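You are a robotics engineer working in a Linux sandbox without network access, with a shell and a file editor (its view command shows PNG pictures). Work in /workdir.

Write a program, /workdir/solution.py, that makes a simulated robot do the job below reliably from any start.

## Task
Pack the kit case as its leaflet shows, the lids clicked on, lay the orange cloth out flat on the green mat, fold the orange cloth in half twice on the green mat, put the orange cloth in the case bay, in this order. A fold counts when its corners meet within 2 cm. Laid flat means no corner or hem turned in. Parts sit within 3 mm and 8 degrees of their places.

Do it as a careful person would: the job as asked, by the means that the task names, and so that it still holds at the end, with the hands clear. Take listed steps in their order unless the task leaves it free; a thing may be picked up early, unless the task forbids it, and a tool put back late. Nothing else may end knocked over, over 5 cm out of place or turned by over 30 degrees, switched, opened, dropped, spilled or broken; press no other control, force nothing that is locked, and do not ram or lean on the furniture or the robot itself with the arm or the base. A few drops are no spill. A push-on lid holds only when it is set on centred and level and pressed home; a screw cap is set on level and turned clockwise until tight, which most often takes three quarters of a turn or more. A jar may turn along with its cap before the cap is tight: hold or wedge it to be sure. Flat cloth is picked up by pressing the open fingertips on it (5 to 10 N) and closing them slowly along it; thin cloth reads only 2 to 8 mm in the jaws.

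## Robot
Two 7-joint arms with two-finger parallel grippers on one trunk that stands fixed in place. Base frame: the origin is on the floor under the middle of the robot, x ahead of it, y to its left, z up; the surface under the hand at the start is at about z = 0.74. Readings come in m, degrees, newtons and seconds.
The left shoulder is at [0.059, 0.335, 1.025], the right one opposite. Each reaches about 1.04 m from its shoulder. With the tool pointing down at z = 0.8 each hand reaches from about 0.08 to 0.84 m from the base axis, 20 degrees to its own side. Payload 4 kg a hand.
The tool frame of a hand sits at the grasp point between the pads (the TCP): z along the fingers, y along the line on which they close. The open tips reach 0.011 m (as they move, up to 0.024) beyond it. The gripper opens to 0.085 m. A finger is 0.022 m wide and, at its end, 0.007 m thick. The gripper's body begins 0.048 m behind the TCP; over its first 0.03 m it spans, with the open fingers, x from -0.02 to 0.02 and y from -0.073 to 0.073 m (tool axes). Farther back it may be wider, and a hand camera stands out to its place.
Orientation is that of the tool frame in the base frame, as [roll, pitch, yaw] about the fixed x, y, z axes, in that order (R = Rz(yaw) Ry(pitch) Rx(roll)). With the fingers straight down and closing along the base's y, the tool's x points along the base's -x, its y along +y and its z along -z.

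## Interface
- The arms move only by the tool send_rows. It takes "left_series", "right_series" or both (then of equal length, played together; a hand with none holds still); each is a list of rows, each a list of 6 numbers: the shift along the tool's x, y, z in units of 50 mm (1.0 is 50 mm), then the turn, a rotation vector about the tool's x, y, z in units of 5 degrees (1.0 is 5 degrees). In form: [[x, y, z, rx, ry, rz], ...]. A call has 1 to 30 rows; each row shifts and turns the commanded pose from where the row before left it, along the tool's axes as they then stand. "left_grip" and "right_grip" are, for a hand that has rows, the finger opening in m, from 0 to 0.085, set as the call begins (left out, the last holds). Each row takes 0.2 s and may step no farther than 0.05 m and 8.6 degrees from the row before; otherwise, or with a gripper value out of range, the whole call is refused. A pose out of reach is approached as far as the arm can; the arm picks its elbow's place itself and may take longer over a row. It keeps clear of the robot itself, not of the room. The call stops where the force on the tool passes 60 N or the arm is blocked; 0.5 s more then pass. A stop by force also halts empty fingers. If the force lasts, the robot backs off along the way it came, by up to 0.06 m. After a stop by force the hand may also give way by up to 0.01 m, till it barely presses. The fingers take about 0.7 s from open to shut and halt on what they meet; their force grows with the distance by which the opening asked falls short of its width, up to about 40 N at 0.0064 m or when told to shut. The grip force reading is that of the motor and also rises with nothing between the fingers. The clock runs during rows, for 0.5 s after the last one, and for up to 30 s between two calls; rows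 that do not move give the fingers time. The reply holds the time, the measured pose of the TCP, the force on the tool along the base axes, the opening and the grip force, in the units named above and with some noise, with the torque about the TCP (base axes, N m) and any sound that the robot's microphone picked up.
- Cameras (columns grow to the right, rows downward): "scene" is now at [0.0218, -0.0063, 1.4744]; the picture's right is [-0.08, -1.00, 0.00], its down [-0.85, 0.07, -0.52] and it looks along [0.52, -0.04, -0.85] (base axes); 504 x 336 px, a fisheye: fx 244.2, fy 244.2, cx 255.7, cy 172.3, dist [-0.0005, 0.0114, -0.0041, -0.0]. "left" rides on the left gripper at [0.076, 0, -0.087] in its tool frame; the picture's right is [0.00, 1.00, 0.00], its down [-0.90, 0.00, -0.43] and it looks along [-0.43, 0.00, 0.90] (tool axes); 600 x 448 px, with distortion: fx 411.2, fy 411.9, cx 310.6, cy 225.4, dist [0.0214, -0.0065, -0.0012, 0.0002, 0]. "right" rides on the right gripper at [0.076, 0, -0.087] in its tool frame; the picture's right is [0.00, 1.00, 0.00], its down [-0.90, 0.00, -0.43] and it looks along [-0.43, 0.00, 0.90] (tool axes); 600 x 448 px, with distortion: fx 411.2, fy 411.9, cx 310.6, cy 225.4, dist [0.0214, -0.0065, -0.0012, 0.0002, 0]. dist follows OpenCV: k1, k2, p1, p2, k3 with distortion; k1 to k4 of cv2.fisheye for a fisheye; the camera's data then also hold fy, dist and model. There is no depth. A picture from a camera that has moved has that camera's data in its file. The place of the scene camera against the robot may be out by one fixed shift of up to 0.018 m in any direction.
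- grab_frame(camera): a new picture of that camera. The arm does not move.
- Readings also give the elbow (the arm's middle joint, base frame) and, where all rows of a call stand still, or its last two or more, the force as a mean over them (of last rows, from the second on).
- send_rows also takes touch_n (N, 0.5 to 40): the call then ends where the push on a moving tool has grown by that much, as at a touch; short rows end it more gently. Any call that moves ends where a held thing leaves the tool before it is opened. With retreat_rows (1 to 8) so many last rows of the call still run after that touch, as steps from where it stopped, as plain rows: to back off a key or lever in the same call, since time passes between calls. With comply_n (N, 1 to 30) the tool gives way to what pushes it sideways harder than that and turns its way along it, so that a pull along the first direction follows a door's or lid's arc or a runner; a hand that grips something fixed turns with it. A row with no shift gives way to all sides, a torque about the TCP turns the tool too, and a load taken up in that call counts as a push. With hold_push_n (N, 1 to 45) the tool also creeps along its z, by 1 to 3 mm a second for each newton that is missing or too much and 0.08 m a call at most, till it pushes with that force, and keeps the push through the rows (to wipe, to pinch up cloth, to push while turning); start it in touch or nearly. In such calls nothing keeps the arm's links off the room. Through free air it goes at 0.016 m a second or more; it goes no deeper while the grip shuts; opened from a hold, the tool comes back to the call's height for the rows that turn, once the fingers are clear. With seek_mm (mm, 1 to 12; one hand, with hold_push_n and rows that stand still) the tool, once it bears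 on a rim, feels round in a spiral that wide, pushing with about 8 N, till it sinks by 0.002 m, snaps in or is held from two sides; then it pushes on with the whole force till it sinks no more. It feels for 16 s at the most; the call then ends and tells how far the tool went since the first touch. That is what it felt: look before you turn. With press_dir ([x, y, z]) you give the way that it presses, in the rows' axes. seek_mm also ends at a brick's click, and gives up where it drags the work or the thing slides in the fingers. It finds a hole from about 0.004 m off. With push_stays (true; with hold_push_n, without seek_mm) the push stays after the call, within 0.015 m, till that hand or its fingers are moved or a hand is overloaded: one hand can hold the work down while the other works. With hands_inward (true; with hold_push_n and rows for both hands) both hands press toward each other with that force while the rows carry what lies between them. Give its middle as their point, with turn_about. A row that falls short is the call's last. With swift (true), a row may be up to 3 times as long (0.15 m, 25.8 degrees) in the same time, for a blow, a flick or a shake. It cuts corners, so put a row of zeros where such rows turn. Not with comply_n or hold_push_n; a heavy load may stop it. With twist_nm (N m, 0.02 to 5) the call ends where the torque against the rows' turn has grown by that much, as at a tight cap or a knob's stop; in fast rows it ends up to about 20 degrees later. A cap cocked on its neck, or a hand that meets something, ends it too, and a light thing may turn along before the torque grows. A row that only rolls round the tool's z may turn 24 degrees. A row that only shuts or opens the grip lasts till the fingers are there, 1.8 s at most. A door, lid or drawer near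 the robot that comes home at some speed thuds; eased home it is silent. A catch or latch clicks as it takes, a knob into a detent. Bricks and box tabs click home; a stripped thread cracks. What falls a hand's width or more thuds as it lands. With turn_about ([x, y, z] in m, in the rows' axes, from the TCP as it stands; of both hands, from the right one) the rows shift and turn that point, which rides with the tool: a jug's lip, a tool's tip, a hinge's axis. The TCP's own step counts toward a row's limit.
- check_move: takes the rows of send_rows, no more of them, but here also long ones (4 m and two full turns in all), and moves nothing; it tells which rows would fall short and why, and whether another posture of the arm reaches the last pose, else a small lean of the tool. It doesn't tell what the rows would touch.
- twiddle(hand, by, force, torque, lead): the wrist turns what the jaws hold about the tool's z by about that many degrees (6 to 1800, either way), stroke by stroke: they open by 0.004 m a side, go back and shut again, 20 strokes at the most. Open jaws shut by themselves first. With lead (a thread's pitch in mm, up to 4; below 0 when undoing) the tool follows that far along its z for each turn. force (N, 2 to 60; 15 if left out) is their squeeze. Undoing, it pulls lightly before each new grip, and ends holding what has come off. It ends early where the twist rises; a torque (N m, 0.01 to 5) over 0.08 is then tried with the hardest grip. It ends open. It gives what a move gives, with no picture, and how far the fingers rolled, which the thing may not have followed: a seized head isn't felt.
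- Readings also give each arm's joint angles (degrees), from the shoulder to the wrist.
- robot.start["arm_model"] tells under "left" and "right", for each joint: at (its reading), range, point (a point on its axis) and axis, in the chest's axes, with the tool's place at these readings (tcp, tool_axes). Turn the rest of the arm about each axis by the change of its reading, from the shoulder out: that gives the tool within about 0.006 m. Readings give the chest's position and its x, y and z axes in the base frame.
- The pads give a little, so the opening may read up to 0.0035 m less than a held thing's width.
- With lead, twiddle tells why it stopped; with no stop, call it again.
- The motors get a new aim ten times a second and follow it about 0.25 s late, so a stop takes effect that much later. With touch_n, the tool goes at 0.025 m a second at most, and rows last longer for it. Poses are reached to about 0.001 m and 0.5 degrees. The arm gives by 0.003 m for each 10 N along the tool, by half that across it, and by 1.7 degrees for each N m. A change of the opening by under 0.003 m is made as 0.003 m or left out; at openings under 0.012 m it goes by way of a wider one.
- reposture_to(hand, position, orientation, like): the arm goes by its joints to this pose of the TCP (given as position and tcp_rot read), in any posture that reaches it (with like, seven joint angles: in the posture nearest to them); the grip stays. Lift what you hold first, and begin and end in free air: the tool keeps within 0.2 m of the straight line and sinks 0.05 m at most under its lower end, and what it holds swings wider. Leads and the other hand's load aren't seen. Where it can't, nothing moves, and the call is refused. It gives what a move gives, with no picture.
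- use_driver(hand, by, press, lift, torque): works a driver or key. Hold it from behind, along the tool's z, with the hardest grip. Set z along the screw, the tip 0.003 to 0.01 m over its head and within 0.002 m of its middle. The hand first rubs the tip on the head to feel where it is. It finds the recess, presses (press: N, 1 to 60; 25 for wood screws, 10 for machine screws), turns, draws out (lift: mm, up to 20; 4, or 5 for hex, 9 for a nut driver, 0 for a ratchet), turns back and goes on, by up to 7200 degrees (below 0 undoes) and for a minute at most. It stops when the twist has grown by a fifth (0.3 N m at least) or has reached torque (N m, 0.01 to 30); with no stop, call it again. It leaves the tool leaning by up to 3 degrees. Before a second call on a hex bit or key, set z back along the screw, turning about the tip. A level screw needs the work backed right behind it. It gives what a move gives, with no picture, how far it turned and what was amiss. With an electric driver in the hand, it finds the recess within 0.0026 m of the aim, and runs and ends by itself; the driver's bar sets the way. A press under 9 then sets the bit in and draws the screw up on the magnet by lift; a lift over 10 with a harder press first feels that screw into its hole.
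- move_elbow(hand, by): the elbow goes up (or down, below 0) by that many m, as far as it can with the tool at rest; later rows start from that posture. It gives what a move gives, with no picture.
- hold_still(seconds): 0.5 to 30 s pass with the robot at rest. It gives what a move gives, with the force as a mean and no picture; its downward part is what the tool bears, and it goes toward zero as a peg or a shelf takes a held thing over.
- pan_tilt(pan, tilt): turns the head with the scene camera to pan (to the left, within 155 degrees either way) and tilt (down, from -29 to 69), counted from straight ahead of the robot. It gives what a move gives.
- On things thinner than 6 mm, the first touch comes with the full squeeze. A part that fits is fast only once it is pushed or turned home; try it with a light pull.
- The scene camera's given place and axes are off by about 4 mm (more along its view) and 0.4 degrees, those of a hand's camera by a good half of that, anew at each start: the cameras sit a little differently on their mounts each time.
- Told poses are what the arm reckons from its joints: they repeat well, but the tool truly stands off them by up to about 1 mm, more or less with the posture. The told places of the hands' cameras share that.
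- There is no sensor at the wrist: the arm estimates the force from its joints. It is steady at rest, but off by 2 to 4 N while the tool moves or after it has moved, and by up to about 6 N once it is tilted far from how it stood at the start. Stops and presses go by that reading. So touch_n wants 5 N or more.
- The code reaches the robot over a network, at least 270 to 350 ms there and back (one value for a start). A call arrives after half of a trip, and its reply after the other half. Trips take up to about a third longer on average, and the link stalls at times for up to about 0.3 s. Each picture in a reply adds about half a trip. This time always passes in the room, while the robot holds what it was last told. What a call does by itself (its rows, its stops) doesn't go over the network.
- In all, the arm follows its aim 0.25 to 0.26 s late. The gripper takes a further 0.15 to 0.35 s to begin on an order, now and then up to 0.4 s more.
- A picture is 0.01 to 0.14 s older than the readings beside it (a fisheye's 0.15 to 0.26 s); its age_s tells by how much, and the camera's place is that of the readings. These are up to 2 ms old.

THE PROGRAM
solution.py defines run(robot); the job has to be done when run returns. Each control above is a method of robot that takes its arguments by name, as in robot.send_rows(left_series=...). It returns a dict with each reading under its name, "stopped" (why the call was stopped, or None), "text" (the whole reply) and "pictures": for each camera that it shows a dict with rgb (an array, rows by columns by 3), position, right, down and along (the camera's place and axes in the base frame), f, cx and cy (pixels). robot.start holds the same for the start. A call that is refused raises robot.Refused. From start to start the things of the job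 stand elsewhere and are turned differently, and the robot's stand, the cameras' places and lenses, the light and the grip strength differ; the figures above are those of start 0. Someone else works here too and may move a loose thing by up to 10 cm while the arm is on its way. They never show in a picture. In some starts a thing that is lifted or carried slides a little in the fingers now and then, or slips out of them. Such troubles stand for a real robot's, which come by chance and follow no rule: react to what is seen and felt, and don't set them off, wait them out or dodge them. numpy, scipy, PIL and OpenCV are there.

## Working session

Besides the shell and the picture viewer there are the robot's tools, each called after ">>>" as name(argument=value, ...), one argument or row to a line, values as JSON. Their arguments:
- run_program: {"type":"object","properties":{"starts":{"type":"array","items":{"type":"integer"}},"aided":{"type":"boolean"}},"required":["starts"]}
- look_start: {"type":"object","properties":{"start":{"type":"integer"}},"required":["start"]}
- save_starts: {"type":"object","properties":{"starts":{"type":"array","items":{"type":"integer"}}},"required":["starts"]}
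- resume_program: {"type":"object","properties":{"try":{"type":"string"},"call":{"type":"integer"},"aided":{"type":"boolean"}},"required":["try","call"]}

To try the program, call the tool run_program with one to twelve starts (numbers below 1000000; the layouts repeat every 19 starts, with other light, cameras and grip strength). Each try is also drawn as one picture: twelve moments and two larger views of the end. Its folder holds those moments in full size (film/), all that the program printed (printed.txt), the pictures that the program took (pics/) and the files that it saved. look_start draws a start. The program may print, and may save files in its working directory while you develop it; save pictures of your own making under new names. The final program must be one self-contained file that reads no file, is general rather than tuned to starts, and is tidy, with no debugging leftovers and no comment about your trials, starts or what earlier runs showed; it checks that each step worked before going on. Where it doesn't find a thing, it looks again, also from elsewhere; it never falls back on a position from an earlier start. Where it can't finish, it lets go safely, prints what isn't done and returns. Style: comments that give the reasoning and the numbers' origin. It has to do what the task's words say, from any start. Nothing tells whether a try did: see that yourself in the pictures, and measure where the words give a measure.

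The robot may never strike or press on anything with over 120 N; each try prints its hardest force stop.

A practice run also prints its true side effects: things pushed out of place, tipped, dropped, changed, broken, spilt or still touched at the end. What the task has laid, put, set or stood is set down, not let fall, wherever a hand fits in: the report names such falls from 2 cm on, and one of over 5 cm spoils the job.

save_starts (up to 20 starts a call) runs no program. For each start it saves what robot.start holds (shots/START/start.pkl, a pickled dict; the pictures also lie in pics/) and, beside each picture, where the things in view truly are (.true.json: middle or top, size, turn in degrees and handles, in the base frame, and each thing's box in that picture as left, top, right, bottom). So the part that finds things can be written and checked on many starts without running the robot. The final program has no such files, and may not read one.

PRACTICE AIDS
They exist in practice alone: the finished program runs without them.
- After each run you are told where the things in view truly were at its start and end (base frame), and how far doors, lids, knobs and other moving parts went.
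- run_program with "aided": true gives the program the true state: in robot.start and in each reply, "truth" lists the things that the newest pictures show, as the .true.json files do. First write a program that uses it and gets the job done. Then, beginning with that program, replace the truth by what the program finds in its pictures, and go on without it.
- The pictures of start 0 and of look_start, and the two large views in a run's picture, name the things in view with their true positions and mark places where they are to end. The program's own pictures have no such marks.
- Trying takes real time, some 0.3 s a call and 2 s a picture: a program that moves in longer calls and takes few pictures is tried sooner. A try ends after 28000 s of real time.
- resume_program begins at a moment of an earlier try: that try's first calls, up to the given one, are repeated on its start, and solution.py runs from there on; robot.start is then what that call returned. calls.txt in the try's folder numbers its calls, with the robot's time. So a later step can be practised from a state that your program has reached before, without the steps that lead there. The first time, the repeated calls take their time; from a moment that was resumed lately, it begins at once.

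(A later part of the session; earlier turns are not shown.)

```bash
cd /workdir; cat src/30_kit.py src/28_eyes.py dev/hook.py dev/var.py
```

```text
# ---------------------------------------------------------------------------------- packing the kit

PACKER = 'left'                             # the case stands on this hand's side
PUSHER = ('dark', 'pusher')
CARRY_Z = 0.85                              # a held part's foot then clears the packed ones
HOVER_Z = 0.84
FOUND = 0.55                                # a part in view scores about 0.8, anything else under 0.5


def name_of(part):
    return ' '.join(part)


class Kit:
    """Pots into their wells, lids onto their pots, then the pusher, as the leaflet numbers them."""

    def __init__(self, arms, eyes, case, front_view):
        self.arms, self.eyes, self.case = arms, eyes, case
        self.find_case()
        order = self.case.colour_order(front_view)
        say('NOTE', order)
        self.homes = {(colour, kind): well for kind in ('pot', 'lid') for colour, well in zip(order, WELLS)}
        self.homes[PUSHER] = HOLE
        self.packed = set()
        self.places = {}
        self.cloth = np.zeros((0, 2))
        self.taken_at = None

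    def loose(self):
        return [part for part in self.homes if part not in self.packed]

    def find_case(self):
        """From straight above where it last was: first by its colour, then by its edges."""
        for shift in ((-0.05, 0), (-0.10, -0.10), (-0.10, 0.10)):
            view = self.eyes.overhead(PACKER, self.case.xy + shift)
            case, clearness = self.case.refitted([view], 0.008, 0.0013)
            if clearness < 0.65:
                plan = Plan(self.case.xy - 0.35, self.case.xy + 0.35, 0.003)
                xy, yaw, _ = find_rectangle([view], 'wood', CASE, BLOCK_TOP, plan, range(-45, 46, 3))
                case, clearness = Case(xy, yaw).refitted([view], 0.012, 0.0015)
            if clearness >= 0.65:
                self.case = case
                return view
        raise Trouble('the case is not to be seen')

    def survey(self):
        """Find the case and the loose parts; they lie before the case and on the mat."""
        views = [self.find_case()]
        views += [self.eyes.overhead(PACKER, self.case.xy + vec(-0.18, y), WIDE) for y in (0.09, -0.11, -0.31)]
        plan = Plan(self.case.xy - vec(0.45, 0.62), self.case.xy + vec(0.2, 0.32), 0.002)
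        self.places = {}
        self.spot(views, plan)
        cloth = sum(plan.of(view, view.colour('cloth'), TABLE + 0.01) for view in views) \
            > 0.7 * sum(plan.of(view, view.clear, TABLE + 0.01) for view in views) + 0.1
        cloth = cv2.morphologyEx(cloth.astype(np.uint8), cv2.MORPH_OPEN, plan.disc(0.014)) > 0
        self.cloth = plan.xy[cloth & (self.case.distance(plan.xy) > 0.01)][::7]

    def spot(self, views, plan):
        """Note where these views show loose parts; gives those that they show."""
        seen = {}
        for part in self.loose():
            found = find_part(views, part, plan, lambda xy: self.case.distance(xy) > 0.005)
            if found and found[0][1] > FOUND:
                seen[part] = found[0][0]
        self.places.update(seen)
        return seen

    def grasp_yaw(self, part, opening):
        """The yaw that leaves the open fingers and their links most room."""
        xy = self.places[part]

        def room(yaw):
            along = np.array([side * (opening / 2 + out) for side in (1, -1) for out in (0.004, 0.02)])
            fingers = xy + along[:, None] * heading(yaw + 90)
            gaps = [0.03, self.case.distance(fingers).min()]
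            gaps += [norm(fingers - place).min() - SHAPES[other[1]].radius
                     for other, place in self.places.items() if other != part]
            if len(self.cloth):
                gaps.append(norm(fingers[:, None] - self.cloth).min() + 0.005)
            return min(gaps) - 1e-5 * abs(yaw - 90)

        return max(range(70, 250, 10), key=room)

    def close_look(self, part, opening):
        """Hover over the part and find it again: it may have been moved meanwhile."""
        for _ in range(3):
            if part not in self.places:
                self.survey()
                continue
            self.arms.rise([PACKER], HOVER_Z)
            xy = self.places[part]
            view = self.eyes.look_from(PACKER, pose(xy, HOVER_Z, self.grasp_yaw(part, opening)), opening)
            if part not in self.spot([view], Plan(xy - 0.13, xy + 0.13, 0.002)):
                del self.places[part]
            elif norm(self.places[part] - xy) < 0.01:
                return
        raise Trouble(f'the {name_of(part)} is not to be found')

    def take(self, part):
        """Grip the standing part.  Gives its foot in the tool's axes, and the in-hand fit of that."""
        arms, shape = self.arms, SHAPES[part[1]]
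        opening = 2 * shape.radius + 0.018
        self.close_look(part, opening)
        grip = pose(self.places[part], TABLE + shape.grip, self.grasp_yaw(part, opening))
        arms.go(PACKER, shifted(grip, z=shape.height - shape.grip + 0.025), speed=0.1)
        if arms.go(PACKER, grip, speed=0.025, settle=1, touch_n=7)['stopped']:
            raise Trouble(f'the fingers met something on their way to the {name_of(part)}')
        # 9 mm under the width gives the full squeeze, so that the part does not swing in the pads.
        arms.hold({PACKER: 2 * shape.radius - 0.009}, 2)
        view = self.eyes.look(PACKER)
        xy, clearness = fit_standing([view], part[1], arms.pose(PACKER)[:2], TABLE, 0.005)
        if not self.holds(part) or clearness < 0.6:
            raise Trouble(f'the {name_of(part)} is not in the jaws')
        del self.places[part]
        self.taken_at = grip
        fingertips, axes = arms.pose(PACKER)[:3], arms.frame(PACKER)[1]
        return (at_height(xy, TABLE) - fingertips) @ axes, fit_held(view, part[1], fingertips, axes)

    def holds(self, part):
        return abs(self.arms.width(PACKER) + 0.001 - 2 * SHAPES[part[1]].radius) < 0.004

    def aim(self, part, grasp):
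        """Look past the held part at its place.  Gives that place, the part's foot and its tilt."""
        arms, (foot, (first_shift, first_tilt, _)) = self.arms, grasp
        for _ in range(3):
            yaw = 90 + self.case.yaw
            arms.rise([PACKER], CARRY_Z)
            view = self.eyes.look_from(PACKER, pose(self.case.at(self.homes[part]) + 0.03 * heading(yaw), CARRY_Z, yaw))
            if not self.holds(part):
                raise Trouble(f'the {name_of(part)} has slipped out')
            case, clearness = self.case.refitted([view], 0.005, 0.0007)
            if clearness > 0.6:
                break
            self.find_case()
        else:
            raise Trouble('the case is not where it was seen')
        self.case = case
        place = case.at(self.homes[part])
        if part[1] == 'lid':
            place, score = fit_part([view], (part[0], 'pot'), place, CASE_FLOOR, 0.003)
            if score < 0.4:
                raise Trouble(f'the {part[0]} pot does not stand open in its well')
        shift, tilt, _ = fit_held(view, part[1], arms.pose(PACKER)[:3], arms.frame(PACKER)[1])
        slide, tilt = shift - first_shift, tilt - first_tilt
        say('HELD', part, (foot * 1000).round(1), (slide * 1000).round(1), round(tilt, 1), round(clearness, 2))
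        # The fit scatters by half a millimetre and a degree; smaller changes are none.
        if norm(slide) < 0.0012 and abs(tilt) < 2.5:
            return place, foot, 0.0
        return place, foot + slide * (1, 0, 1), tilt if abs(tilt) > 2.5 else 0.0

    def insert(self, part, place, foot, tilt):
        """Twist the part in like a cork.

        The wells leave 0.6 mm all round, less than the arm's error, and their chamfers are too
        rough to guide a straight push.  While the part turns, friction acts round it and no
        longer against its sliding to the middle.
        """
        arms, shape = self.arms, SHAPES[part[1]]

        def with_foot_at(z, twist):
            yaw = 90 + self.case.yaw + twist
            p = pose(place, z, yaw, tilt * heading(yaw))
            p[:3] -= tool_frame(p)[1] @ foot
            return p

        arms.go(PACKER, with_foot_at(shape.mouth + 0.018, -25), settle=1)
        arms.go(PACKER, with_foot_at(shape.mouth + 0.002, -25), speed=0.05, settle=1)
        twists = [*np.linspace(-25, 25, 8), *np.linspace(25, -25, 9)[1:], -19, -13, -7, 0]
        slow_end = max(shape.mouth - 0.006, shape.seat + 0.002)
        heights = [*np.linspace(shape.mouth + 0.0015, slow_end, 16), *np.linspace(slow_end, shape.seat - 0.002, 5)[1:]]
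        heard = arms.play({PACKER: list(map(with_foot_at, heights, twists))}, touch_n=12)['text']

        def depth_left():
            return (arms.pose(PACKER)[:3] + arms.frame(PACKER)[1] @ foot)[2] - shape.seat

        if part[1] == 'lid' and depth_left() < 0.0045:
            heard += arms.play({PACKER: [arms.pose(PACKER)] * 7}, hold_push_n=25)['text']
        say('INSERT', part, round(depth_left() * 1000, 1), 'snap' in heard)
        return depth_left() < shape.mouth - shape.seat - 0.003, 'snap' in heard

    def let_go(self, part):
        self.taken_at = None
        self.arms.hold({PACKER: 2 * SHAPES[part[1]].radius + 0.012}, 2)
        self.arms.rise([PACKER], CARRY_Z)

    def put_back(self, part):
        """After trouble: a part that is still in the jaws is set down where it stood."""
        arms = self.arms
        if self.taken_at is not None and self.holds(part):
            arms.rise([PACKER], CARRY_Z)
            arms.go(PACKER, pose(self.taken_at[:2], CARRY_Z, self.taken_at[3]))
            arms.go(PACKER, shifted(self.taken_at, z=0.025), speed=0.1)
            arms.go(PACKER, self.taken_at, speed=0.025, touch_n=7)
        self.taken_at = None
        arms.hold({PACKER: 2 * SHAPES[part[1]].radius + 0.018}, 2)
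        arms.rise([PACKER], CARRY_Z)

    def seated(self, part):
        """Does the part stand upright at its place?  Tilted by 8 degrees its top is 5 mm off."""
        yaw, home = 90 + self.case.yaw, self.case.at(self.homes[part])
        view = self.eyes.look_from(PACKER, pose(home + 0.02 * heading(yaw), CARRY_Z + 0.01, yaw), WIDE)
        case, clearness = self.case.refitted([view], 0.005, 0.0007)
        if clearness > 0.6:
            self.case = case
        home = self.case.at(self.homes[part])
        xy, score = fit_part([view], part, home, SHAPES[part[1]].seat, 0.006)
        say('SEATED', part, ((xy - home) * 1000).round(1), round(score, 2), round(clearness, 2))
        return score > 0.4 and norm(xy - home) < (0.005 if part == PUSHER else 0.003)

    def press(self, part):
        """Fingertips on the part's top or rim, with the 30 N that the firmest push fit takes."""
        arms, shape = self.arms, SHAPES[part[1]]
        top = pose(self.case.at(self.homes[part]), shape.seat + shape.height, 90 + self.case.yaw)
        arms.go(PACKER, shifted(top, z=0.025), 0.034 if part[1] == 'pot' else 0.006, settle=2)
        heard = arms.go(PACKER, shifted(top, z=-0.005), speed=0.025, touch_n=6)['text']
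        heard += arms.play({PACKER: [arms.pose(PACKER)] * 8}, hold_push_n=30)['text']
        height = arms.pose(PACKER)[2] - top[2]
        arms.rise([PACKER], CARRY_Z)
        say('PRESS', part, round(height * 1000, 1), 'snap' in heard)
        return 'snap' in heard or height < 0.002

    def put(self, part):
        grasp = self.take(part)
        for _ in range(3):
            entered, clicked = self.insert(part, *self.aim(part, grasp))
            if entered or clicked:
                break
        else:
            raise Trouble(f'the {name_of(part)} does not go in')
        self.let_go(part)
        # The depth is only reckoned from the hand, in which the part may have slid; so look.
        if not ((clicked or part[1] != 'lid') and self.seated(part) or self.press(part) and self.seated(part)):
            raise Trouble(f'the {name_of(part)} does not sit right')
        self.packed.add(part)

    def pack(self):
        self.survey()
        for part in self.loose():
            for _ in range(3):
                try:
                    self.put(part)
                    break
                except Trouble as trouble:
                    say('TROUBLE', trouble)
                    self.put_back(part)
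                    self.places = {}
                    if self.seated(part) and self.press(part):
                        self.packed.add(part)
                        break
            else:
                raise Trouble(f'the {name_of(part)} could not be packed')
        self.find_case()

    def recheck(self):
        """The cloth has brushed over the lids and the pusher; what it has tilted is pressed back."""
        self.find_case()
        for part in self.homes:
            if part[1] != 'pot' and not (self.seated(part) or self.press(part) and self.seated(part)):
                raise Trouble(f'the {name_of(part)} no longer sits right')


# ---------------------------------------------------------------------------------- looking

class Eyes:
    """Takes the pictures, with each hand's camera corrected once it has been calibrated."""

    def __init__(self, arms):
        self.arms = arms
        self.fix = {camera: np.zeros(6) for camera in (*HANDS, 'scene')}
        self.mounts = {hand: [] for hand in HANDS}

    def reading_offset(self, hand):
        """The pose readings stand up to 1 mm off the frame in which the camera's place is told.

        That offset is fixed in the room while the mount turns with the hand, so pictures at
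        several yaws tell them apart.
        """
        model = [np.hstack([np.eye(3), axes]) for _, axes in self.mounts[hand]] + [0.5 * np.eye(3, 6)]
        told = [place for place, _ in self.mounts[hand]] + [np.zeros(3)]
        return np.linalg.lstsq(np.concatenate(model), np.concatenate(told), rcond=None)[0][:3]

    def look(self, camera):
        picture = dict(self.arms.call('grab_frame', camera=camera)['pictures'][camera])
        if camera not in HANDS:
            return View(picture)
        tcp, axes = self.arms.frame(camera)
        self.mounts[camera].append((picture['position'] - tcp, axes))
        picture['position'] = picture['position'] - self.reading_offset(camera)
        view = View(picture, self.fix[camera])
        view.hide_fingers(tcp, axes, self.arms.width(camera))
        return view

    def look_from(self, hand, p, grip=None):
        self.arms.go(hand, reachable(hand, p), grip, settle=1)
        return self.look(hand)

    @staticmethod
    def above(hand, xy):
        """The camera 45 cm over xy; the hand leans by the camera's own 25 degrees to look straight down."""
        return reachable(hand, pose(xy - vec(0.022, 0), 1.06, 180 * SIDE[hand], (25, 0)))

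    def overhead(self, hand, xy, grip=None):
        self.arms.rise([hand], 0.88)
        return self.look_from(hand, self.above(hand, xy), grip)

    def find_work(self):
        """The mat and the case, roughly, from the head's camera.  Both hands must be at rest."""
        bench = Plan((0.1, -0.9), (1.1, 0.9), 0.005)
        for pan, tilt in ((0, 55), (30, 50), (-30, 50)):
            self.arms.call('pan_tilt', pan=pan, tilt=tilt)
            view = self.look('scene')
            mat, _, mat_score = find_rectangle([view], 'green', MAT, TABLE, bench)
            case, yaw, case_score = find_rectangle([view], 'wood', CASE, TABLE + 0.015, bench,
                                                   range(-40, 41, 5))
            if min(mat_score, case_score) > 0.4:
                return mat, Case(case, yaw), view
        raise Trouble('the mat and the case are nowhere to be seen')

    def calibrate(self, hand, mat):
        """One view of the mat from high up and three low ones with the hand turned.

        Gives the mat's middle as the first of them shows it.
        """
        side = SIDE[hand]
        views = [self.overhead(hand, mat, WIDE)]
        for z, yaw in ((0.93, 180), (0.87, 90), (0.87, 260)):
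            views.append(self.look_from(hand, pose(mat + vec(-0.14, 0.08 * side), z, yaw * side)))
        try:
            self.fix[hand] = calibrate(views)
        except Trouble as trouble:
            print(f'The {hand} camera stays as told: {trouble}.')
        views[0].correct(self.fix[hand])
        self.arms.park([hand])
        return find_rectangle(views[:1], 'green', MAT, TABLE, Plan(mat - 0.36, mat + 0.36, 0.0025))[0]




# ---- development hook (never in the final program)
import time as _t
_out=open('log.txt','w',buffering=1); _t0=_t.time(); TRUTH={}; _n=[0]
_troubles=[0]; MAX_TROUBLES=7; MAX_REAL=3600
_EYES=[None]; _ORD=[None]
def _note(tag):
    _EYES[0].look('left'); t=TRUTH.get('orange cloth')
    if not t: return
    C=vec(*t['own_corners'])*1000
    if tag=='pinched':
        near=list(np.argsort(C[:,0])[:2]); far=list(np.argsort(C[:,0])[2:]); top=lambda i:i in _TOP[0]
        _ORD[0]=sorted(near,key=lambda i:not top(i))+sorted(far,key=top)
    if _ORD[0] is not None: C=C[_ORD[0]]
    m=C[1:3].mean(0)
    say('NOTE',_n[0],'%-9s'%tag,'at %.0f %.0f %.0f'%tuple(m),' | '.join('%3.0f %3.0f %3.0f'%tuple(p-m) for p in C),'top %.0f'%(t['top_z']*1000-740),'spread %.0f'%norm(C[:,None]-C).max())
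_TOP=[(0,1)]
_fo=Cloth.fold_once
def _fold_once(self,*a):
    _EYES[0]=self.eyes
    if 'orange cloth' in TRUTH: _TOP[0]=tuple(np.argsort(vec(*TRUTH['orange cloth']['own_corners'])[:,0])[:2])
    return _fo(self,*a)
Cloth.fold_once=_fold_once
def say(*a):
    if a[:1]==('PIC',): return _note(a[1]) if 'orange cloth' in TRUTH else None
    print(*a,file=_out)
    if a and a[0]=='TROUBLE':
        _troubles[0]+=1
        if _troubles[0]>=MAX_TROUBLES: raise SystemExit('too many troubles')
_KNOWN=['clock','chest position','chest axes','head pan, tilt']+[h+'_'+k for h in HANDS for k in['position','tcp_rot','contact_force','moment','grip_width','finger_force','joint angles','elbow','mean force']]+['stops so far']
import os as _os
_last=[None]
def _pic(): return max(_os.listdir('pics'))[:-4]
_call=Arms.call
def _logged(self,control,**a):
    try: r=_call(self,control,**a)
    except Trouble as e: say('REFUSED',e); raise
    _n[0]+=1
    if _t.time()-_t0>MAX_REAL: say('END','real time up'); raise SystemExit('time')
    for t in r.get('truth',[]) or []:
        o=TRUTH.get(t['name']); TRUTH[t['name']]=t
        if 'tilt' in t and (not o or t['centre']!=o['centre'] and norm(vec(*t['centre'])-o['centre'])>.0015 or abs(t['tilt']-o['tilt'])>1) and any(k in t['name'] for k in('pot','pusher','kit case')): say('TRUTH',t['name'],t['centre'],'tilt',t['tilt'],'yaw',t['yaw'])
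    if control=='grab_frame':
        t=TRUTH.get('orange cloth'); c=(t['own_corners'],t['lies_open'],t['top_z']) if t else (); say(_n[0],'pic',a['camera'],_pic(),*(c if c!=_last[0] else ())); _last[0]=c; return r
    extra=[l[:220] for l in r['text'].split('\n') if l.split(':')[0] not in _KNOWN and 'allow a turn' not in l]
    opt={k:v for k,v in a.items() if 'series' not in k and 'grip' not in k and k not in('position','orientation','like')}
    for h in HANDS:
        if h+'_series' in a or a.get('hand')==h:
            p=self.pose(h); say(_n[0],h[0],*['%.4f'%v for v in p[:3]],*['%.0f'%v for v in p[3:]],'F',*r[h+'_contact_force'],'w',r[h+'_grip_width'],r[h+'_finger_force'],'q',*[int(v) for v in r[h+'_joint angles']],'t',r['clock'],round(_t.time()-_t0),opt or '',extra or ''); extra=None
    return r
Arms.call=_logged

MAX_REAL=2950; START=int(_os.getcwd().split('start')[-1])
PINNED=START not in(123,120,132); TENT=.075 if START in(121,130,122,126) else .045
_say=say
def say(*a):
    _say(*a)
    if a[:2]==('STEP','redo') and _t.time()-_t0>1900: raise SystemExit('dev stop')
```

```bash
cd /workdir; tail -50 runs/070_start120/log.txt | cut -c1-260; echo; tail -30 runs/070_start120/calls.txt | cut -c1-260; echo ======; cat runs/070_start123/log.txt | cut -c1-220 | tail -120
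```

```text
372 l 0.6054 -0.1423 0.8196 270 -0 -15 F 0.4 -0.2 -0.9 w 0.0304 0.0 q 34 61 -2 45 -11 65 -121 t 747.2 2036  
372 r 0.6053 -0.2866 0.8206 -270 0 4 F 2.2 1.5 -0.9 w 0.0296 0.0 q 146 -82 79 83 81 98 -141 t 747.2 2036  
373 l 0.4003 0.4013 0.9981 180 0 -0 F 0.3 1.2 -1.3 w 0.0851 0.1 q -24 7 -13 102 1 69 10 t 751.3 2041  
373 r 0.5125 -0.2646 1.0600 -180 25 -0 F 1.4 0.0 -1.0 w 0.0851 0.0 q 135 -53 59 104 69 97 -71 t 751.3 2041  
374 pic right 423_right
SHEET 0.267 [ 0.5536 -0.2064] 89.8 [0.179  0.1342] 0.0076
375 r 0.3999 -0.3994 1.0006 -180 -0 0 F 1.4 0.5 -0.4 w 0.0851 0.0 q 113 -55 65 104 49 101 -50 t 753.9 2044  
376 l 0.5220 0.0997 1.0605 180 25 -0 F -1.2 0.9 -1.7 w 0.0851 0.1 q 12 14 -29 90 27 59 -50 t 757.5 2048  
377 pic left 427_left
378 l 0.6041 -0.1028 0.8896 270 -2 -6 F 0.3 2.4 -0.6 w 0.0365 0.0 q 32 61 -11 29 4 86 -128 t 762.0 2054  
378 r 0.6044 -0.3104 0.8894 -270 -2 6 F 0.6 0.6 -1.6 w 0.0359 0.1 q 145 -57 108 75 47 81 -122 t 762.0 2054  
379 l 0.6049 -0.1382 0.8000 270 -2 -6 F 1.6 -0.6 -0.6 w 0.0365 0.0 q 35 69 -11 29 4 78 -129 t 764.2 2056  
379 r 0.6042 -0.2750 0.8003 -270 -2 6 F 1.5 -0.9 -0.8 w 0.0359 0.1 q 148 -64 112 82 54 71 -129 t 764.2 2056  
380 l 0.6050 -0.1387 0.7599 270 -2 -6 F -0.1 1.3 -0.4 w 0.0365 0.1 q 35 71 -10 31 4 74 -129 t 765.5 2058  
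380 r 0.6045 -0.2750 0.7601 -270 -2 6 F 1.2 1.5 0.4 w 0.0359 0.1 q 149 -67 114 83 57 67 -131 t 765.5 2058  
381 l 0.6056 -0.1389 0.7438 270 -2 -6 F -0.8 0.9 1.3 w 0.0365 0.3 q 34 72 -12 31 6 73 -129 t 767.5 2063 {'touch_n': 5} ["stopped in row 6 (left hand): the force on the tool changed by as much as was asked; the commanded pose now lies on the row's line, as far 
382 r 0.6049 -0.2749 0.7424 -270 -2 6 F 1.6 1.4 -0.2 w 0.0365 0.0 q 149 -68 116 83 58 66 -131 t 769.6 2069 {'touch_n': 5} ["stopped in row 6 (right hand): the force on the tool changed by as much as was asked; the commanded pose now lies on the row's line, as 
383 l 0.6060 -0.1400 0.7430 270 -2 -6 F -1.3 1.2 7.4 w 0.0369 1.2 q 34 73 -12 31 6 73 -129 t 771.0 2075 {'hold_push_n': 9} 
383 r 0.6049 -0.2749 0.7413 -270 -2 6 F 1.0 0.7 9.8 w 0.0369 2.0 q 150 -68 116 83 58 66 -131 t 771.0 2075 {'hold_push_n': 9} 
384 pic left 434_left [[0.503, -0.117, 0.746], [0.504, -0.121, 0.741], [0.487, -0.122, 0.741], [0.486, -0.12, 0.744]] 0.27 0.757
NOTE 384 pinned    at 486 -121 742  16   4   4 |  -0   1   2 |   0  -1  -2 |  18   0  -2 top 17 spread 18
385 l 0.6006 -0.1406 0.7442 270 -2 -6 F 0.2 0.1 7.9 w 0.0276 2.1 q 34 71 -12 34 6 71 -130 t 773.1 2084  
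385 r 0.5987 -0.2746 0.7419 -270 -2 6 F 0.3 -0.5 10.3 w 0.0279 2.1 q 149 -68 116 84 58 65 -132 t 773.1 2084  
386 l 0.5955 -0.1408 0.7443 270 -2 -6 F -0.5 0.2 9.6 w 0.0184 1.4 q 34 71 -12 36 6 70 -130 t 774.6 2089  
386 r 0.5937 -0.2745 0.7426 -270 -2 6 F 0.1 -0.5 12.1 w 0.0192 1.3 q 149 -67 116 86 58 65 -132 t 774.6 2089  
387 pic left 437_left [[0.504, -0.116, 0.746], [0.504, -0.121, 0.741], [0.488, -0.121, 0.741], [0.486, -0.119, 0.744]] 0.25 0.76
NOTE 387 half      at 487 -120 742  17   4   4 |  -1   1   2 |   1  -1  -2 |  17  -1  -2 top 20 spread 18
388 l 0.5906 -0.1412 0.7449 270 -1 -7 F 1.9 -0.7 8.8 w 0.0108 2.9 q 35 69 -12 39 6 68 -131 t 776.7 2099  
388 r 0.5899 -0.2742 0.7435 -270 -1 6 F 2.8 1.1 12.2 w 0.012 8.1 q 148 -67 116 87 58 64 -133 t 776.7 2099  
389 l 0.5848 -0.1415 0.7448 270 -2 -7 F 1.4 -0.5 8.9 w 0.0068 17.2 q 35 69 -12 40 6 67 -131 t 778.3 2107  
389 r 0.5834 -0.2726 0.7434 -270 -2 6 F 4.2 3.1 13.1 w 0.0051 16.5 q 148 -67 116 89 58 63 -134 t 778.3 2107  
390 l 0.5812 -0.1399 0.7453 269 -2 -6 F -0.5 -1.3 0.1 w 0.0065 17.2 q 35 68 -12 41 6 68 -131 t 780.7 2118  
390 r 0.5802 -0.2745 0.7451 -270 -2 6 F 2.2 1.5 -1.4 w 0.0044 15.6 q 148 -66 115 89 58 64 -134 t 780.7 2118  
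391 l 0.5812 -0.1399 0.7452 269 -2 -6 F -0.4 -1.4 0.4 w 0.0065 17.7 q 35 68 -12 41 6 68 -131 t 781.9 2123  
391 r 0.5802 -0.2745 0.7450 -270 -2 6 F 2.2 1.5 -1.5 w 0.0044 15.1 q 148 -66 115 89 58 64 -134 t 781.9 2123  
GRIP [0.0065, 0.0044]
392 pic left 442_left [[0.494, -0.111, 0.746], [0.49, -0.117, 0.741], [0.473, -0.117, 0.741], [0.471, -0.115, 0.744]] 0.25 0.762
NOTE 392 ploughed  at 472 -116 742  22   5   4 |  -1   1   2 |   1  -1  -2 |  18  -1  -2 top 22 spread 23
393 l 0.5859 -0.1383 0.9000 270 0 -6 F -0.9 -0.3 -0.2 w 0.0065 16.7 q 37 60 -10 30 5 85 -132 t 784.5 2139  
393 r 0.5855 -0.2756 0.9008 -270 -0 6 F 0.3 -0.1 -1.1 w 0.0044 15.4 q 145 -54 106 82 47 77 -128 t 784.5 2139  
394 pic left 444_left [[0.572, -0.108, 0.814], [0.593, -0.118, 0.801], [0.582, -0.117, 0.785], [0.573, -0.116, 0.786]] 0.07 0.917
NOTE 394 hang      at 578 -116 786  -6   8  28 |  -4   0   0 |   4  -0  -0 |  16  -2  16 top 177 spread 32
395 l 0.4605 0.1429 0.8990 270 0 -6 F 0.1 -5.2 -2.0 w 0.0065 16.4 q 8 25 -17 100 2 52 -115 t 788.3 2171  ['right hand out of reach, approached as far as the arm can: row 11 (row 11: joint 1 at its end (1 is at the shoulder); short by 0.011 m and 0.0 degrees)']
395 r 0.4670 0.0009 0.8990 -270 1 6 F -0.5 3.3 -0.8 w 0.0044 15.3 q 175 -60 93 88 60 81 -172 t 788.3 2171  
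TROUBLE a hand fell short of its pose
396 l 0.4603 0.1424 0.9740 270 0 -6 F -0.3 -4.8 -3.5 w 0.0065 16.5 q 7 20 -17 92 0 65 -114 t 789.6 2178  ['right hand out of reach, approached as far as the arm can: row 2 (row 2: joint 1 at its end (1 is at the shoulder); short by 0.027 m and 0.0 degrees)']
396 r 0.4669 0.0015 0.9486 -271 0 7 F 1.4 2.5 -1.3 w 0.0044 15.1 q 175 -54 94 83 53 83 -167 t 789.6 2178  
END a hand fell short of its pose
397 l 0.3995 0.4019 1.0013 180 0 0 F -2.0 -0.5 0.8 w 0.0851 0.0 q -30 8 -21 102 3 69 8 t 793.8 2190  
397 r 0.4026 -0.4018 1.0012 -180 -0 -0 F 0.5 2.8 -1.1 w 0.0851 0.2 q 123 -68 52 103 56 117 -62 t 793.8 2190  

368 741.8 s send_rows
369 744.2 s send_rows
370 745.6 s send_rows
371 746.0 s grab_frame
372 747.2 s send_rows
373 751.3 s send_rows
374 751.6 s grab_frame
375 753.9 s send_rows
376 757.5 s send_rows
377 757.8 s grab_frame
378 762.0 s send_rows
379 764.2 s send_rows
380 765.5 s send_rows
381 767.5 s send_rows
382 769.6 s send_rows
383 771.0 s send_rows
384 771.4 s grab_frame
385 773.1 s send_rows
386 774.6 s send_rows
387 775.0 s grab_frame
388 776.7 s send_rows
389 778.3 s send_rows
390 780.7 s send_rows
391 781.9 s send_rows
392 782.2 s grab_frame
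393 784.5 s send_rows
394 784.8 s grab_frame
395 788.3 s send_rows
396 789.6 s send_rows
397 793.8 s send_rows
======
TRUTH red pot lid [0.508, 0.235, 0.798] tilt 180 yaw -88.0
122 l 0.5074 0.2329 0.7955 65 0 0 F -0.3 -0.3 0.7 w 0.0437 22.5 q -150 -39 -149 101 -26 46 129 t 235.3 379  
TRUTH red pot lid [0.509, 0.235, 0.796] tilt 180 yaw -68.0
123 l 0.5093 0.2330 0.7936 85 0 -0 F -2.1 -0.6 3.0 w 0.0437 22.2 q -145 -42 -139 101 -35 49 116 t 240.4 389 {'touch_n': 12} ["stopped in row 20 (left hand): the force on the tool changed by as much as was asked; the comm
INSERT ('red', 'lid') 5.9 False
TRUTH red pot lid [0.509, 0.236, 0.852] tilt 180 yaw -68.0
124 l 0.5096 0.2338 0.8498 85 0 -0 F -1.1 0.6 -0.4 w 0.0437 22.4 q -142 -37 -135 98 -30 57 113 t 241.7 391  
TRUTH red pot lid [0.506, 0.265, 0.852] tilt 180 yaw -63.0
125 l 0.5062 0.2625 0.8493 90 -0 0 F 0.0 -1.2 -0.7 w 0.0437 22.6 q -145 -37 -135 99 -30 57 112 t 242.9 393  
126 pic left 154_left
HELD ('red', 'lid') [1.4 0.4 5.7] [ 0.  -0.1  0.1] -1.3 0.77
TRUTH red pot lid [0.509, 0.235, 0.814] tilt 179 yaw -88.0
127 l 0.5081 0.2326 0.8118 65 0 0 F -1.1 -0.3 0.7 w 0.0437 22.5 q -146 -39 -142 100 -29 50 132 t 245.7 399  
TRUTH red pot lid [0.508, 0.236, 0.798] tilt 179 yaw -88.0
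128 l 0.5070 0.2335 0.7958 65 0 0 F -0.6 0.6 -1.1 w 0.0437 22.3 q -147 -40 -143 101 -31 48 133 t 247.1 402  
TRUTH red pot lid [0.509, 0.235, 0.796] tilt 180 yaw -85.0
129 l 0.5091 0.2331 0.7935 68 -0 0 F 0.2 -1.2 1.1 w 0.0437 22.3 q -146 -41 -142 100 -32 48 130 t 251.7 412 {'touch_n': 12} ["stopped in row 18 (left hand): the force on the tool changed by as much as was asked; the comma
INSERT ('red', 'lid') 5.8 False
TRUTH red pot lid [0.51, 0.236, 0.852] tilt 180 yaw -85.0
130 l 0.5090 0.2336 0.8496 68 -0 0 F 0.3 -0.3 -0.5 w 0.0437 22.5 q -144 -36 -138 97 -28 56 127 t 253.1 414  
TRUTH red pot lid [0.506, 0.265, 0.852] tilt 179 yaw -63.0
131 l 0.5057 0.2629 0.8498 90 0 0 F -0.3 -1.6 0.2 w 0.0437 21.9 q -144 -37 -133 99 -31 56 112 t 254.7 417  
132 pic left 161_left
HELD ('red', 'lid') [1.4 0.4 5.7] [ 0.6 -0.6  0.2] -1.0 0.77
TRUTH red pot lid [0.503, 0.379, 0.761] tilt 143 yaw 174.0
133 l 0.5078 0.2327 0.8123 65 -0 -0 F -1.1 0.2 0.7 w 0.0312 0.1 q -146 -39 -141 100 -30 51 132 t 257.4 424  ['stopped in row 5 (left hand): the held thing left the tool; the commanded pose is now the measured one']
TRUTH red pot lid [0.492, 0.373, 0.748] tilt 180 yaw -170.0
134 l 0.5077 0.2330 0.8122 65 -0 -0 F -1.4 0.2 0.9 w 0.0353 0.0 q -146 -39 -141 100 -30 51 133 t 258.6 425  
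135 l 0.5083 0.2330 0.7952 65 -0 0 F -1.0 -0.7 0.2 w 0.0353 0.0 q -146 -41 -142 100 -32 49 133 t 260.1 428  
136 l 0.5072 0.2341 0.7870 90 0 -0 F 0.0 1.0 3.8 w 0.0353 0.4 q -143 -43 -136 102 -39 50 114 t 265.0 433 {'touch_n': 12} 
137 l 0.5080 0.2335 0.7866 90 0 -0 F -3.5 1.0 22.7 w 0.0341 3.7 q -143 -44 -136 101 -39 50 114 t 268.0 440 {'hold_push_n': 25} 
INSERT ('red', 'lid') -1.1 False
138 l 0.5083 0.2331 0.7874 91 0 -0 F -1.1 -1.7 0.2 w 0.0564 0.0 q -143 -44 -135 101 -39 50 114 t 270.7 444  
139 l 0.5062 0.2327 0.8378 90 0 -0 F 0.4 0.6 0.2 w 0.0564 0.0 q -140 -39 -132 99 -34 57 111 t 272.1 445  
140 l 0.5063 0.2329 0.8228 90 -0 -0 F -0.7 -1.4 -0.1 w 0.0067 0.0 q -140 -41 -132 99 -36 55 112 t 273.6 447  
141 l 0.5061 0.2325 0.7926 90 0 0 F -0.2 -1.5 0.9 w 0.0067 0.0 q -141 -44 -134 101 -39 51 114 t 275.6 450 {'touch_n': 6} 
142 l 0.5073 0.2320 0.7502 90 0 0 F -3.3 -0.5 10.3 w 0.0067 0.1 q -143 -48 -137 103 -43 46 118 t 278.1 453 {'hold_push_n': 30} 
143 l 0.5060 0.2327 0.8445 90 0 0 F 0.0 -0.6 -0.3 w 0.0067 0.1 q -138 -39 -129 98 -35 58 111 t 279.5 455  
PRESS ('red', 'lid') -47.8 False
144 l 0.5067 0.2522 0.8604 90 -0 -0 F -0.4 -0.8 -1.1 w 0.0852 0.0 q -141 -38 -129 98 -33 60 113 t 281.3 457  
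145 pic left 176_left
SEATED ('red', 'lid') [ 0.2 -6.4] 0.28 0.79
TROUBLE the red lid does not sit right
146 l 0.5067 0.2522 0.8603 90 -0 -0 F -0.6 -1.0 -1.1 w 0.0624 0.1 q -141 -38 -129 98 -33 60 113 t 283.7 461  
147 l 0.5067 0.2523 0.8594 90 -0 -0 F -1.0 -0.3 -0.4 w 0.0852 0.0 q -141 -38 -129 98 -33 60 113 t 285.5 463  
148 pic left 179_left
SEATED ('red', 'lid') [ 0.4 -6.6] 0.28 0.79
149 l 0.5062 0.2523 0.8801 90 -0 -0 F -0.7 -0.7 -0.5 w 0.0852 0.2 q -140 -36 -128 96 -31 62 111 t 287.3 467  
150 l 0.5231 0.1478 1.0595 180 25 0 F -2.1 -1.2 0.1 w 0.0852 0.1 q -96 -35 -84 93 -40 66 13 t 291.3 472  
151 pic left 183_left
152 l 0.3939 0.2383 1.0594 180 25 -0 F -0.3 -1.0 -2.1 w 0.0852 0.0 q -64 -31 -49 115 -32 63 23 t 293.9 477  
153 pic left 185_left
154 l 0.3954 0.0389 1.0605 180 25 0 F -1.7 -0.6 -2.0 w 0.0852 0.1 q -65 -36 -77 97 -31 66 -11 t 296.7 482  
155 pic left 187_left
156 l 0.3936 -0.1618 1.0590 180 25 -0 F -1.0 0.2 -1.0 w 0.0852 0.0 q -85 -40 -118 62 -17 75 -44 t 299.5 487  
157 pic left 189_left
158 l 0.4914 0.3705 0.8402 90 -0 -0 F -0.9 -1.4 1.5 w 0.0624 0.2 q -168 -32 -150 103 -20 49 117 t 306.6 498  
159 pic left 191_left
160 l 0.4926 0.3706 0.7814 90 -0 -0 F 1.0 -0.6 -1.0 w 0.0624 0.1 q -164 -40 -144 106 -33 44 128 t 308.9 503  
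161 l 0.4922 0.3703 0.7460 90 0 0 F 0.3 -2.5 0.4 w 0.0624 0.1 q -162 -45 -140 108 -42 41 136 t 311.3 506 {'touch_n': 7} 
162 l 0.4923 0.3700 0.7463 90 0 0 F 0.1 -2.4 -0.1 w 0.0437 22.7 q -162 -45 -140 108 -42 41 136 t 313.5 509  
163 l 0.4923 0.3700 0.7463 90 0 0 F 0.2 -2.2 -0.1 w 0.0437 22.4 q -162 -45 -140 108 -42 41 136 t 314.8 511  
164 pic left 197_left
TRUTH red pot lid [0.491, 0.373, 0.853] tilt 180 yaw -170.0
165 l 0.4918 0.3695 0.8508 90 0 0 F -0.1 0.1 -0.5 w 0.0437 22.5 q -156 -35 -131 103 -32 55 128 t 316.9 516  
TRUTH red pot lid [0.507, 0.265, 0.851] tilt 179 yaw -170.0
166 l 0.5069 0.2617 0.8495 90 -0 -0 F -0.2 -1.2 0.3 w 0.0437 22.8 q -143 -38 -132 98 -32 58 113 t 318.6 519  
167 pic left 200_left
HELD ('red', 'lid') [1.  0.3 6.3] [-0.5 -0.1  0.9] -0.3 0.78
TRUTH red pot lid [0.509, 0.236, 0.814] tilt 179 yaw 166.0
168 l 0.5076 0.2328 0.8117 65 -0 0 F 0.2 -1.3 1.2 w 0.0437 22.5 q -145 -40 -139 100 -32 51 133 t 321.2 525  
TRUTH red pot lid [0.509, 0.236, 0.799] tilt 179 yaw 165.0
169 l 0.5080 0.2327 0.7966 65 0 -0 F -0.7 -0.9 1.5 w 0.0437 22.5 q -146 -41 -142 101 -32 49 134 t 322.7 527  
TRUTH red pot lid [0.509, 0.236, 0.796] tilt 180 yaw -180.0
170 l 0.5088 0.2329 0.7943 80 0 0 F -0.2 -1.5 2.7 w 0.0437 22.2 q -143 -42 -138 101 -36 49 122 t 327.6 538 {'touch_n': 12} ["stopped in row 20 (left hand): the force on the tool changed by as much as was asked; the comma
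INSERT ('red', 'lid') 6.0 False
TRUTH red pot lid [0.51, 0.236, 0.852] tilt 180 yaw 180.0
171 l 0.5095 0.2333 0.8498 80 0 0 F -0.3 -1.4 0.1 w 0.0437 22.1 q -141 -38 -133 98 -31 57 119 t 328.9 541  
TRUTH red pot lid [0.506, 0.265, 0.851] tilt 180 yaw -170.0
172 l 0.5062 0.2621 0.8494 90 0 0 F -0.2 -0.5 0.0 w 0.0437 22.0 q -143 -37 -132 99 -32 57 113 t 330.3 543  
173 pic left 207_left
HELD ('red', 'lid') [1.  0.3 6.3] [-0.4 -0.2  0.7] -0.3 0.78
TRUTH red pot lid [0.508, 0.236, 0.814] tilt 179 yaw 165.0
174 l 0.5070 0.2332 0.8121 65 -0 0 F -0.8 -0.8 1.3 w 0.0437 22.5 q -145 -40 -139 100 -31 51 133 t 333.0 550  
TRUTH red pot lid [0.51, 0.236, 0.798] tilt 179 yaw 165.0
175 l 0.5084 0.2331 0.7966 65 -0 0 F -0.2 -0.3 -0.7 w 0.0437 22.8 q -145 -41 -140 100 -33 49 135 t 334.4 552  
TRUTH red pot lid [0.51, 0.235, 0.796] tilt 180 yaw 178.0
176 l 0.5099 0.2318 0.7943 77 1 -0 F -2.1 -1.1 1.9 w 0.0437 22.1 q -144 -42 -138 101 -36 49 125 t 339.3 562 {'touch_n': 12} ["stopped in row 20 (left hand): the force on the tool changed by as much as was asked; the comm
INSERT ('red', 'lid') 6.0 False
TRUTH red pot lid [0.511, 0.236, 0.852] tilt 180 yaw 178.0
177 l 0.5103 0.2323 0.8501 77 1 -0 F 0.1 -0.7 -0.6 w 0.0437 22.7 q -141 -37 -134 98 -31 57 121 t 340.6 565  
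TRUTH red pot lid [0.506, 0.266, 0.851] tilt 179 yaw -170.0
178 l 0.5065 0.2628 0.8496 90 0 0 F -0.1 -2.5 -0.3 w 0.0437 22.4 q -143 -38 -131 99 -33 57 113 t 342.0 567  
179 pic left 213_left
HELD ('red', 'lid') [1.  0.3 6.3] [-0.3 -0.4  0.4] 0.3 0.77
TRUTH red pot lid [0.508, 0.236, 0.814] tilt 179 yaw 165.0
180 l 0.5074 0.2327 0.8122 65 -0 0 F -0.3 -0.5 0.5 w 0.0437 22.9 q -144 -40 -139 100 -32 51 134 t 344.7 574  
TRUTH red pot lid [0.509, 0.237, 0.798] tilt 179 yaw 165.0
181 l 0.5077 0.2336 0.7961 65 -0 -0 F -1.1 -1.2 0.1 w 0.0437 22.4 q -145 -41 -140 101 -33 49 135 t 346.1 576  
TRUTH red pot lid [0.51, 0.236, 0.796] tilt 180 yaw 180.0
182 l 0.5096 0.2327 0.7943 80 0 -0 F -0.9 -0.9 2.1 w 0.0437 22.8 q -143 -43 -136 101 -37 50 123 t 351.0 588 {'touch_n': 12} ["stopped in row 20 (left hand): the force on the tool changed by as much as was asked; the comm
INSERT ('red', 'lid') 6.0 False
TROUBLE the red lid does not go in
TRUTH red pot lid [0.51, 0.236, 0.852] tilt 180 yaw 180.0
183 l 0.5093 0.2327 0.8502 80 0 -0 F -1.3 -1.8 -0.4 w 0.0437 22.8 q -140 -38 -132 98 -32 57 120 t 352.3 591  
TRUTH red pot lid [0.493, 0.372, 0.851] tilt 179 yaw -170.0
184 l 0.4929 0.3691 0.8493 90 -0 0 F -0.3 -1.1 -0.6 w 0.0437 22.5 q -155 -37 -130 102 -33 56 128 t 354.7 595  
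TRUTH red pot lid [0.492, 0.373, 0.773] tilt 180 yaw -170.0
185 l 0.4920 0.3704 0.7714 90 0 -0 F 0.7 -0.9 0.9 w 0.0437 22.6 q -160 -43 -137 107 -41 46 135 t 356.3 597  
TRUTH red pot lid [0.492, 0.373, 0.748] tilt 179 yaw -170.0
186 l 0.4922 0.3696 0.7466 90 0 0 F -0.6 -1.1 1.3 w 0.0437 22.4 q -161 -46 -138 107 -43 42 137 t 358.4 601 {'touch_n': 7} 
187 l 0.4921 0.3701 0.7456 90 0 0 F -0.2 -1.0 0.3 w 0.0624 0.0 q -161 -46 -139 107 -44 42 137 t 361.0 604  
188 l 0.4915 0.3713 0.8509 90 0 0 F 0.3 -0.5 0.9 w 0.0624 0.0 q -155 -36 -130 102 -32 56 128 t 362.7 606  
189 l 0.5067 0.2523 0.8591 90 -0 -0 F -0.5 -1.0 0.9 w 0.0852 0.1 q -141 -37 -130 98 -32 59 112 t 364.3 608  
190 pic left 225_left
SEATED ('red', 'lid') [ 0.3 -6.3] 0.28 0.79
END the red lid could not be packed
191 l 0.5066 0.2528 0.8811 90 0 -0 F -0.3 -0.2 -0.8 w 0.0852 0.0 q -140 -36 -128 96 -31 62 111 t 366.1 611  
192 l 0.4002 0.3990 0.9998 180 0 -0 F -0.5 -1.6 -0.4 w 0.0852 0.0 q -132 -28 -90 101 -28 79 48 t 369.4 615  
192 r 0.4000 -0.3996 0.9997 -180 -0 0 F 0.9 -0.9 -0.6 w 0.0852 0.1 q -5 7 7 103 0 70 12 t 369.4 615  
```

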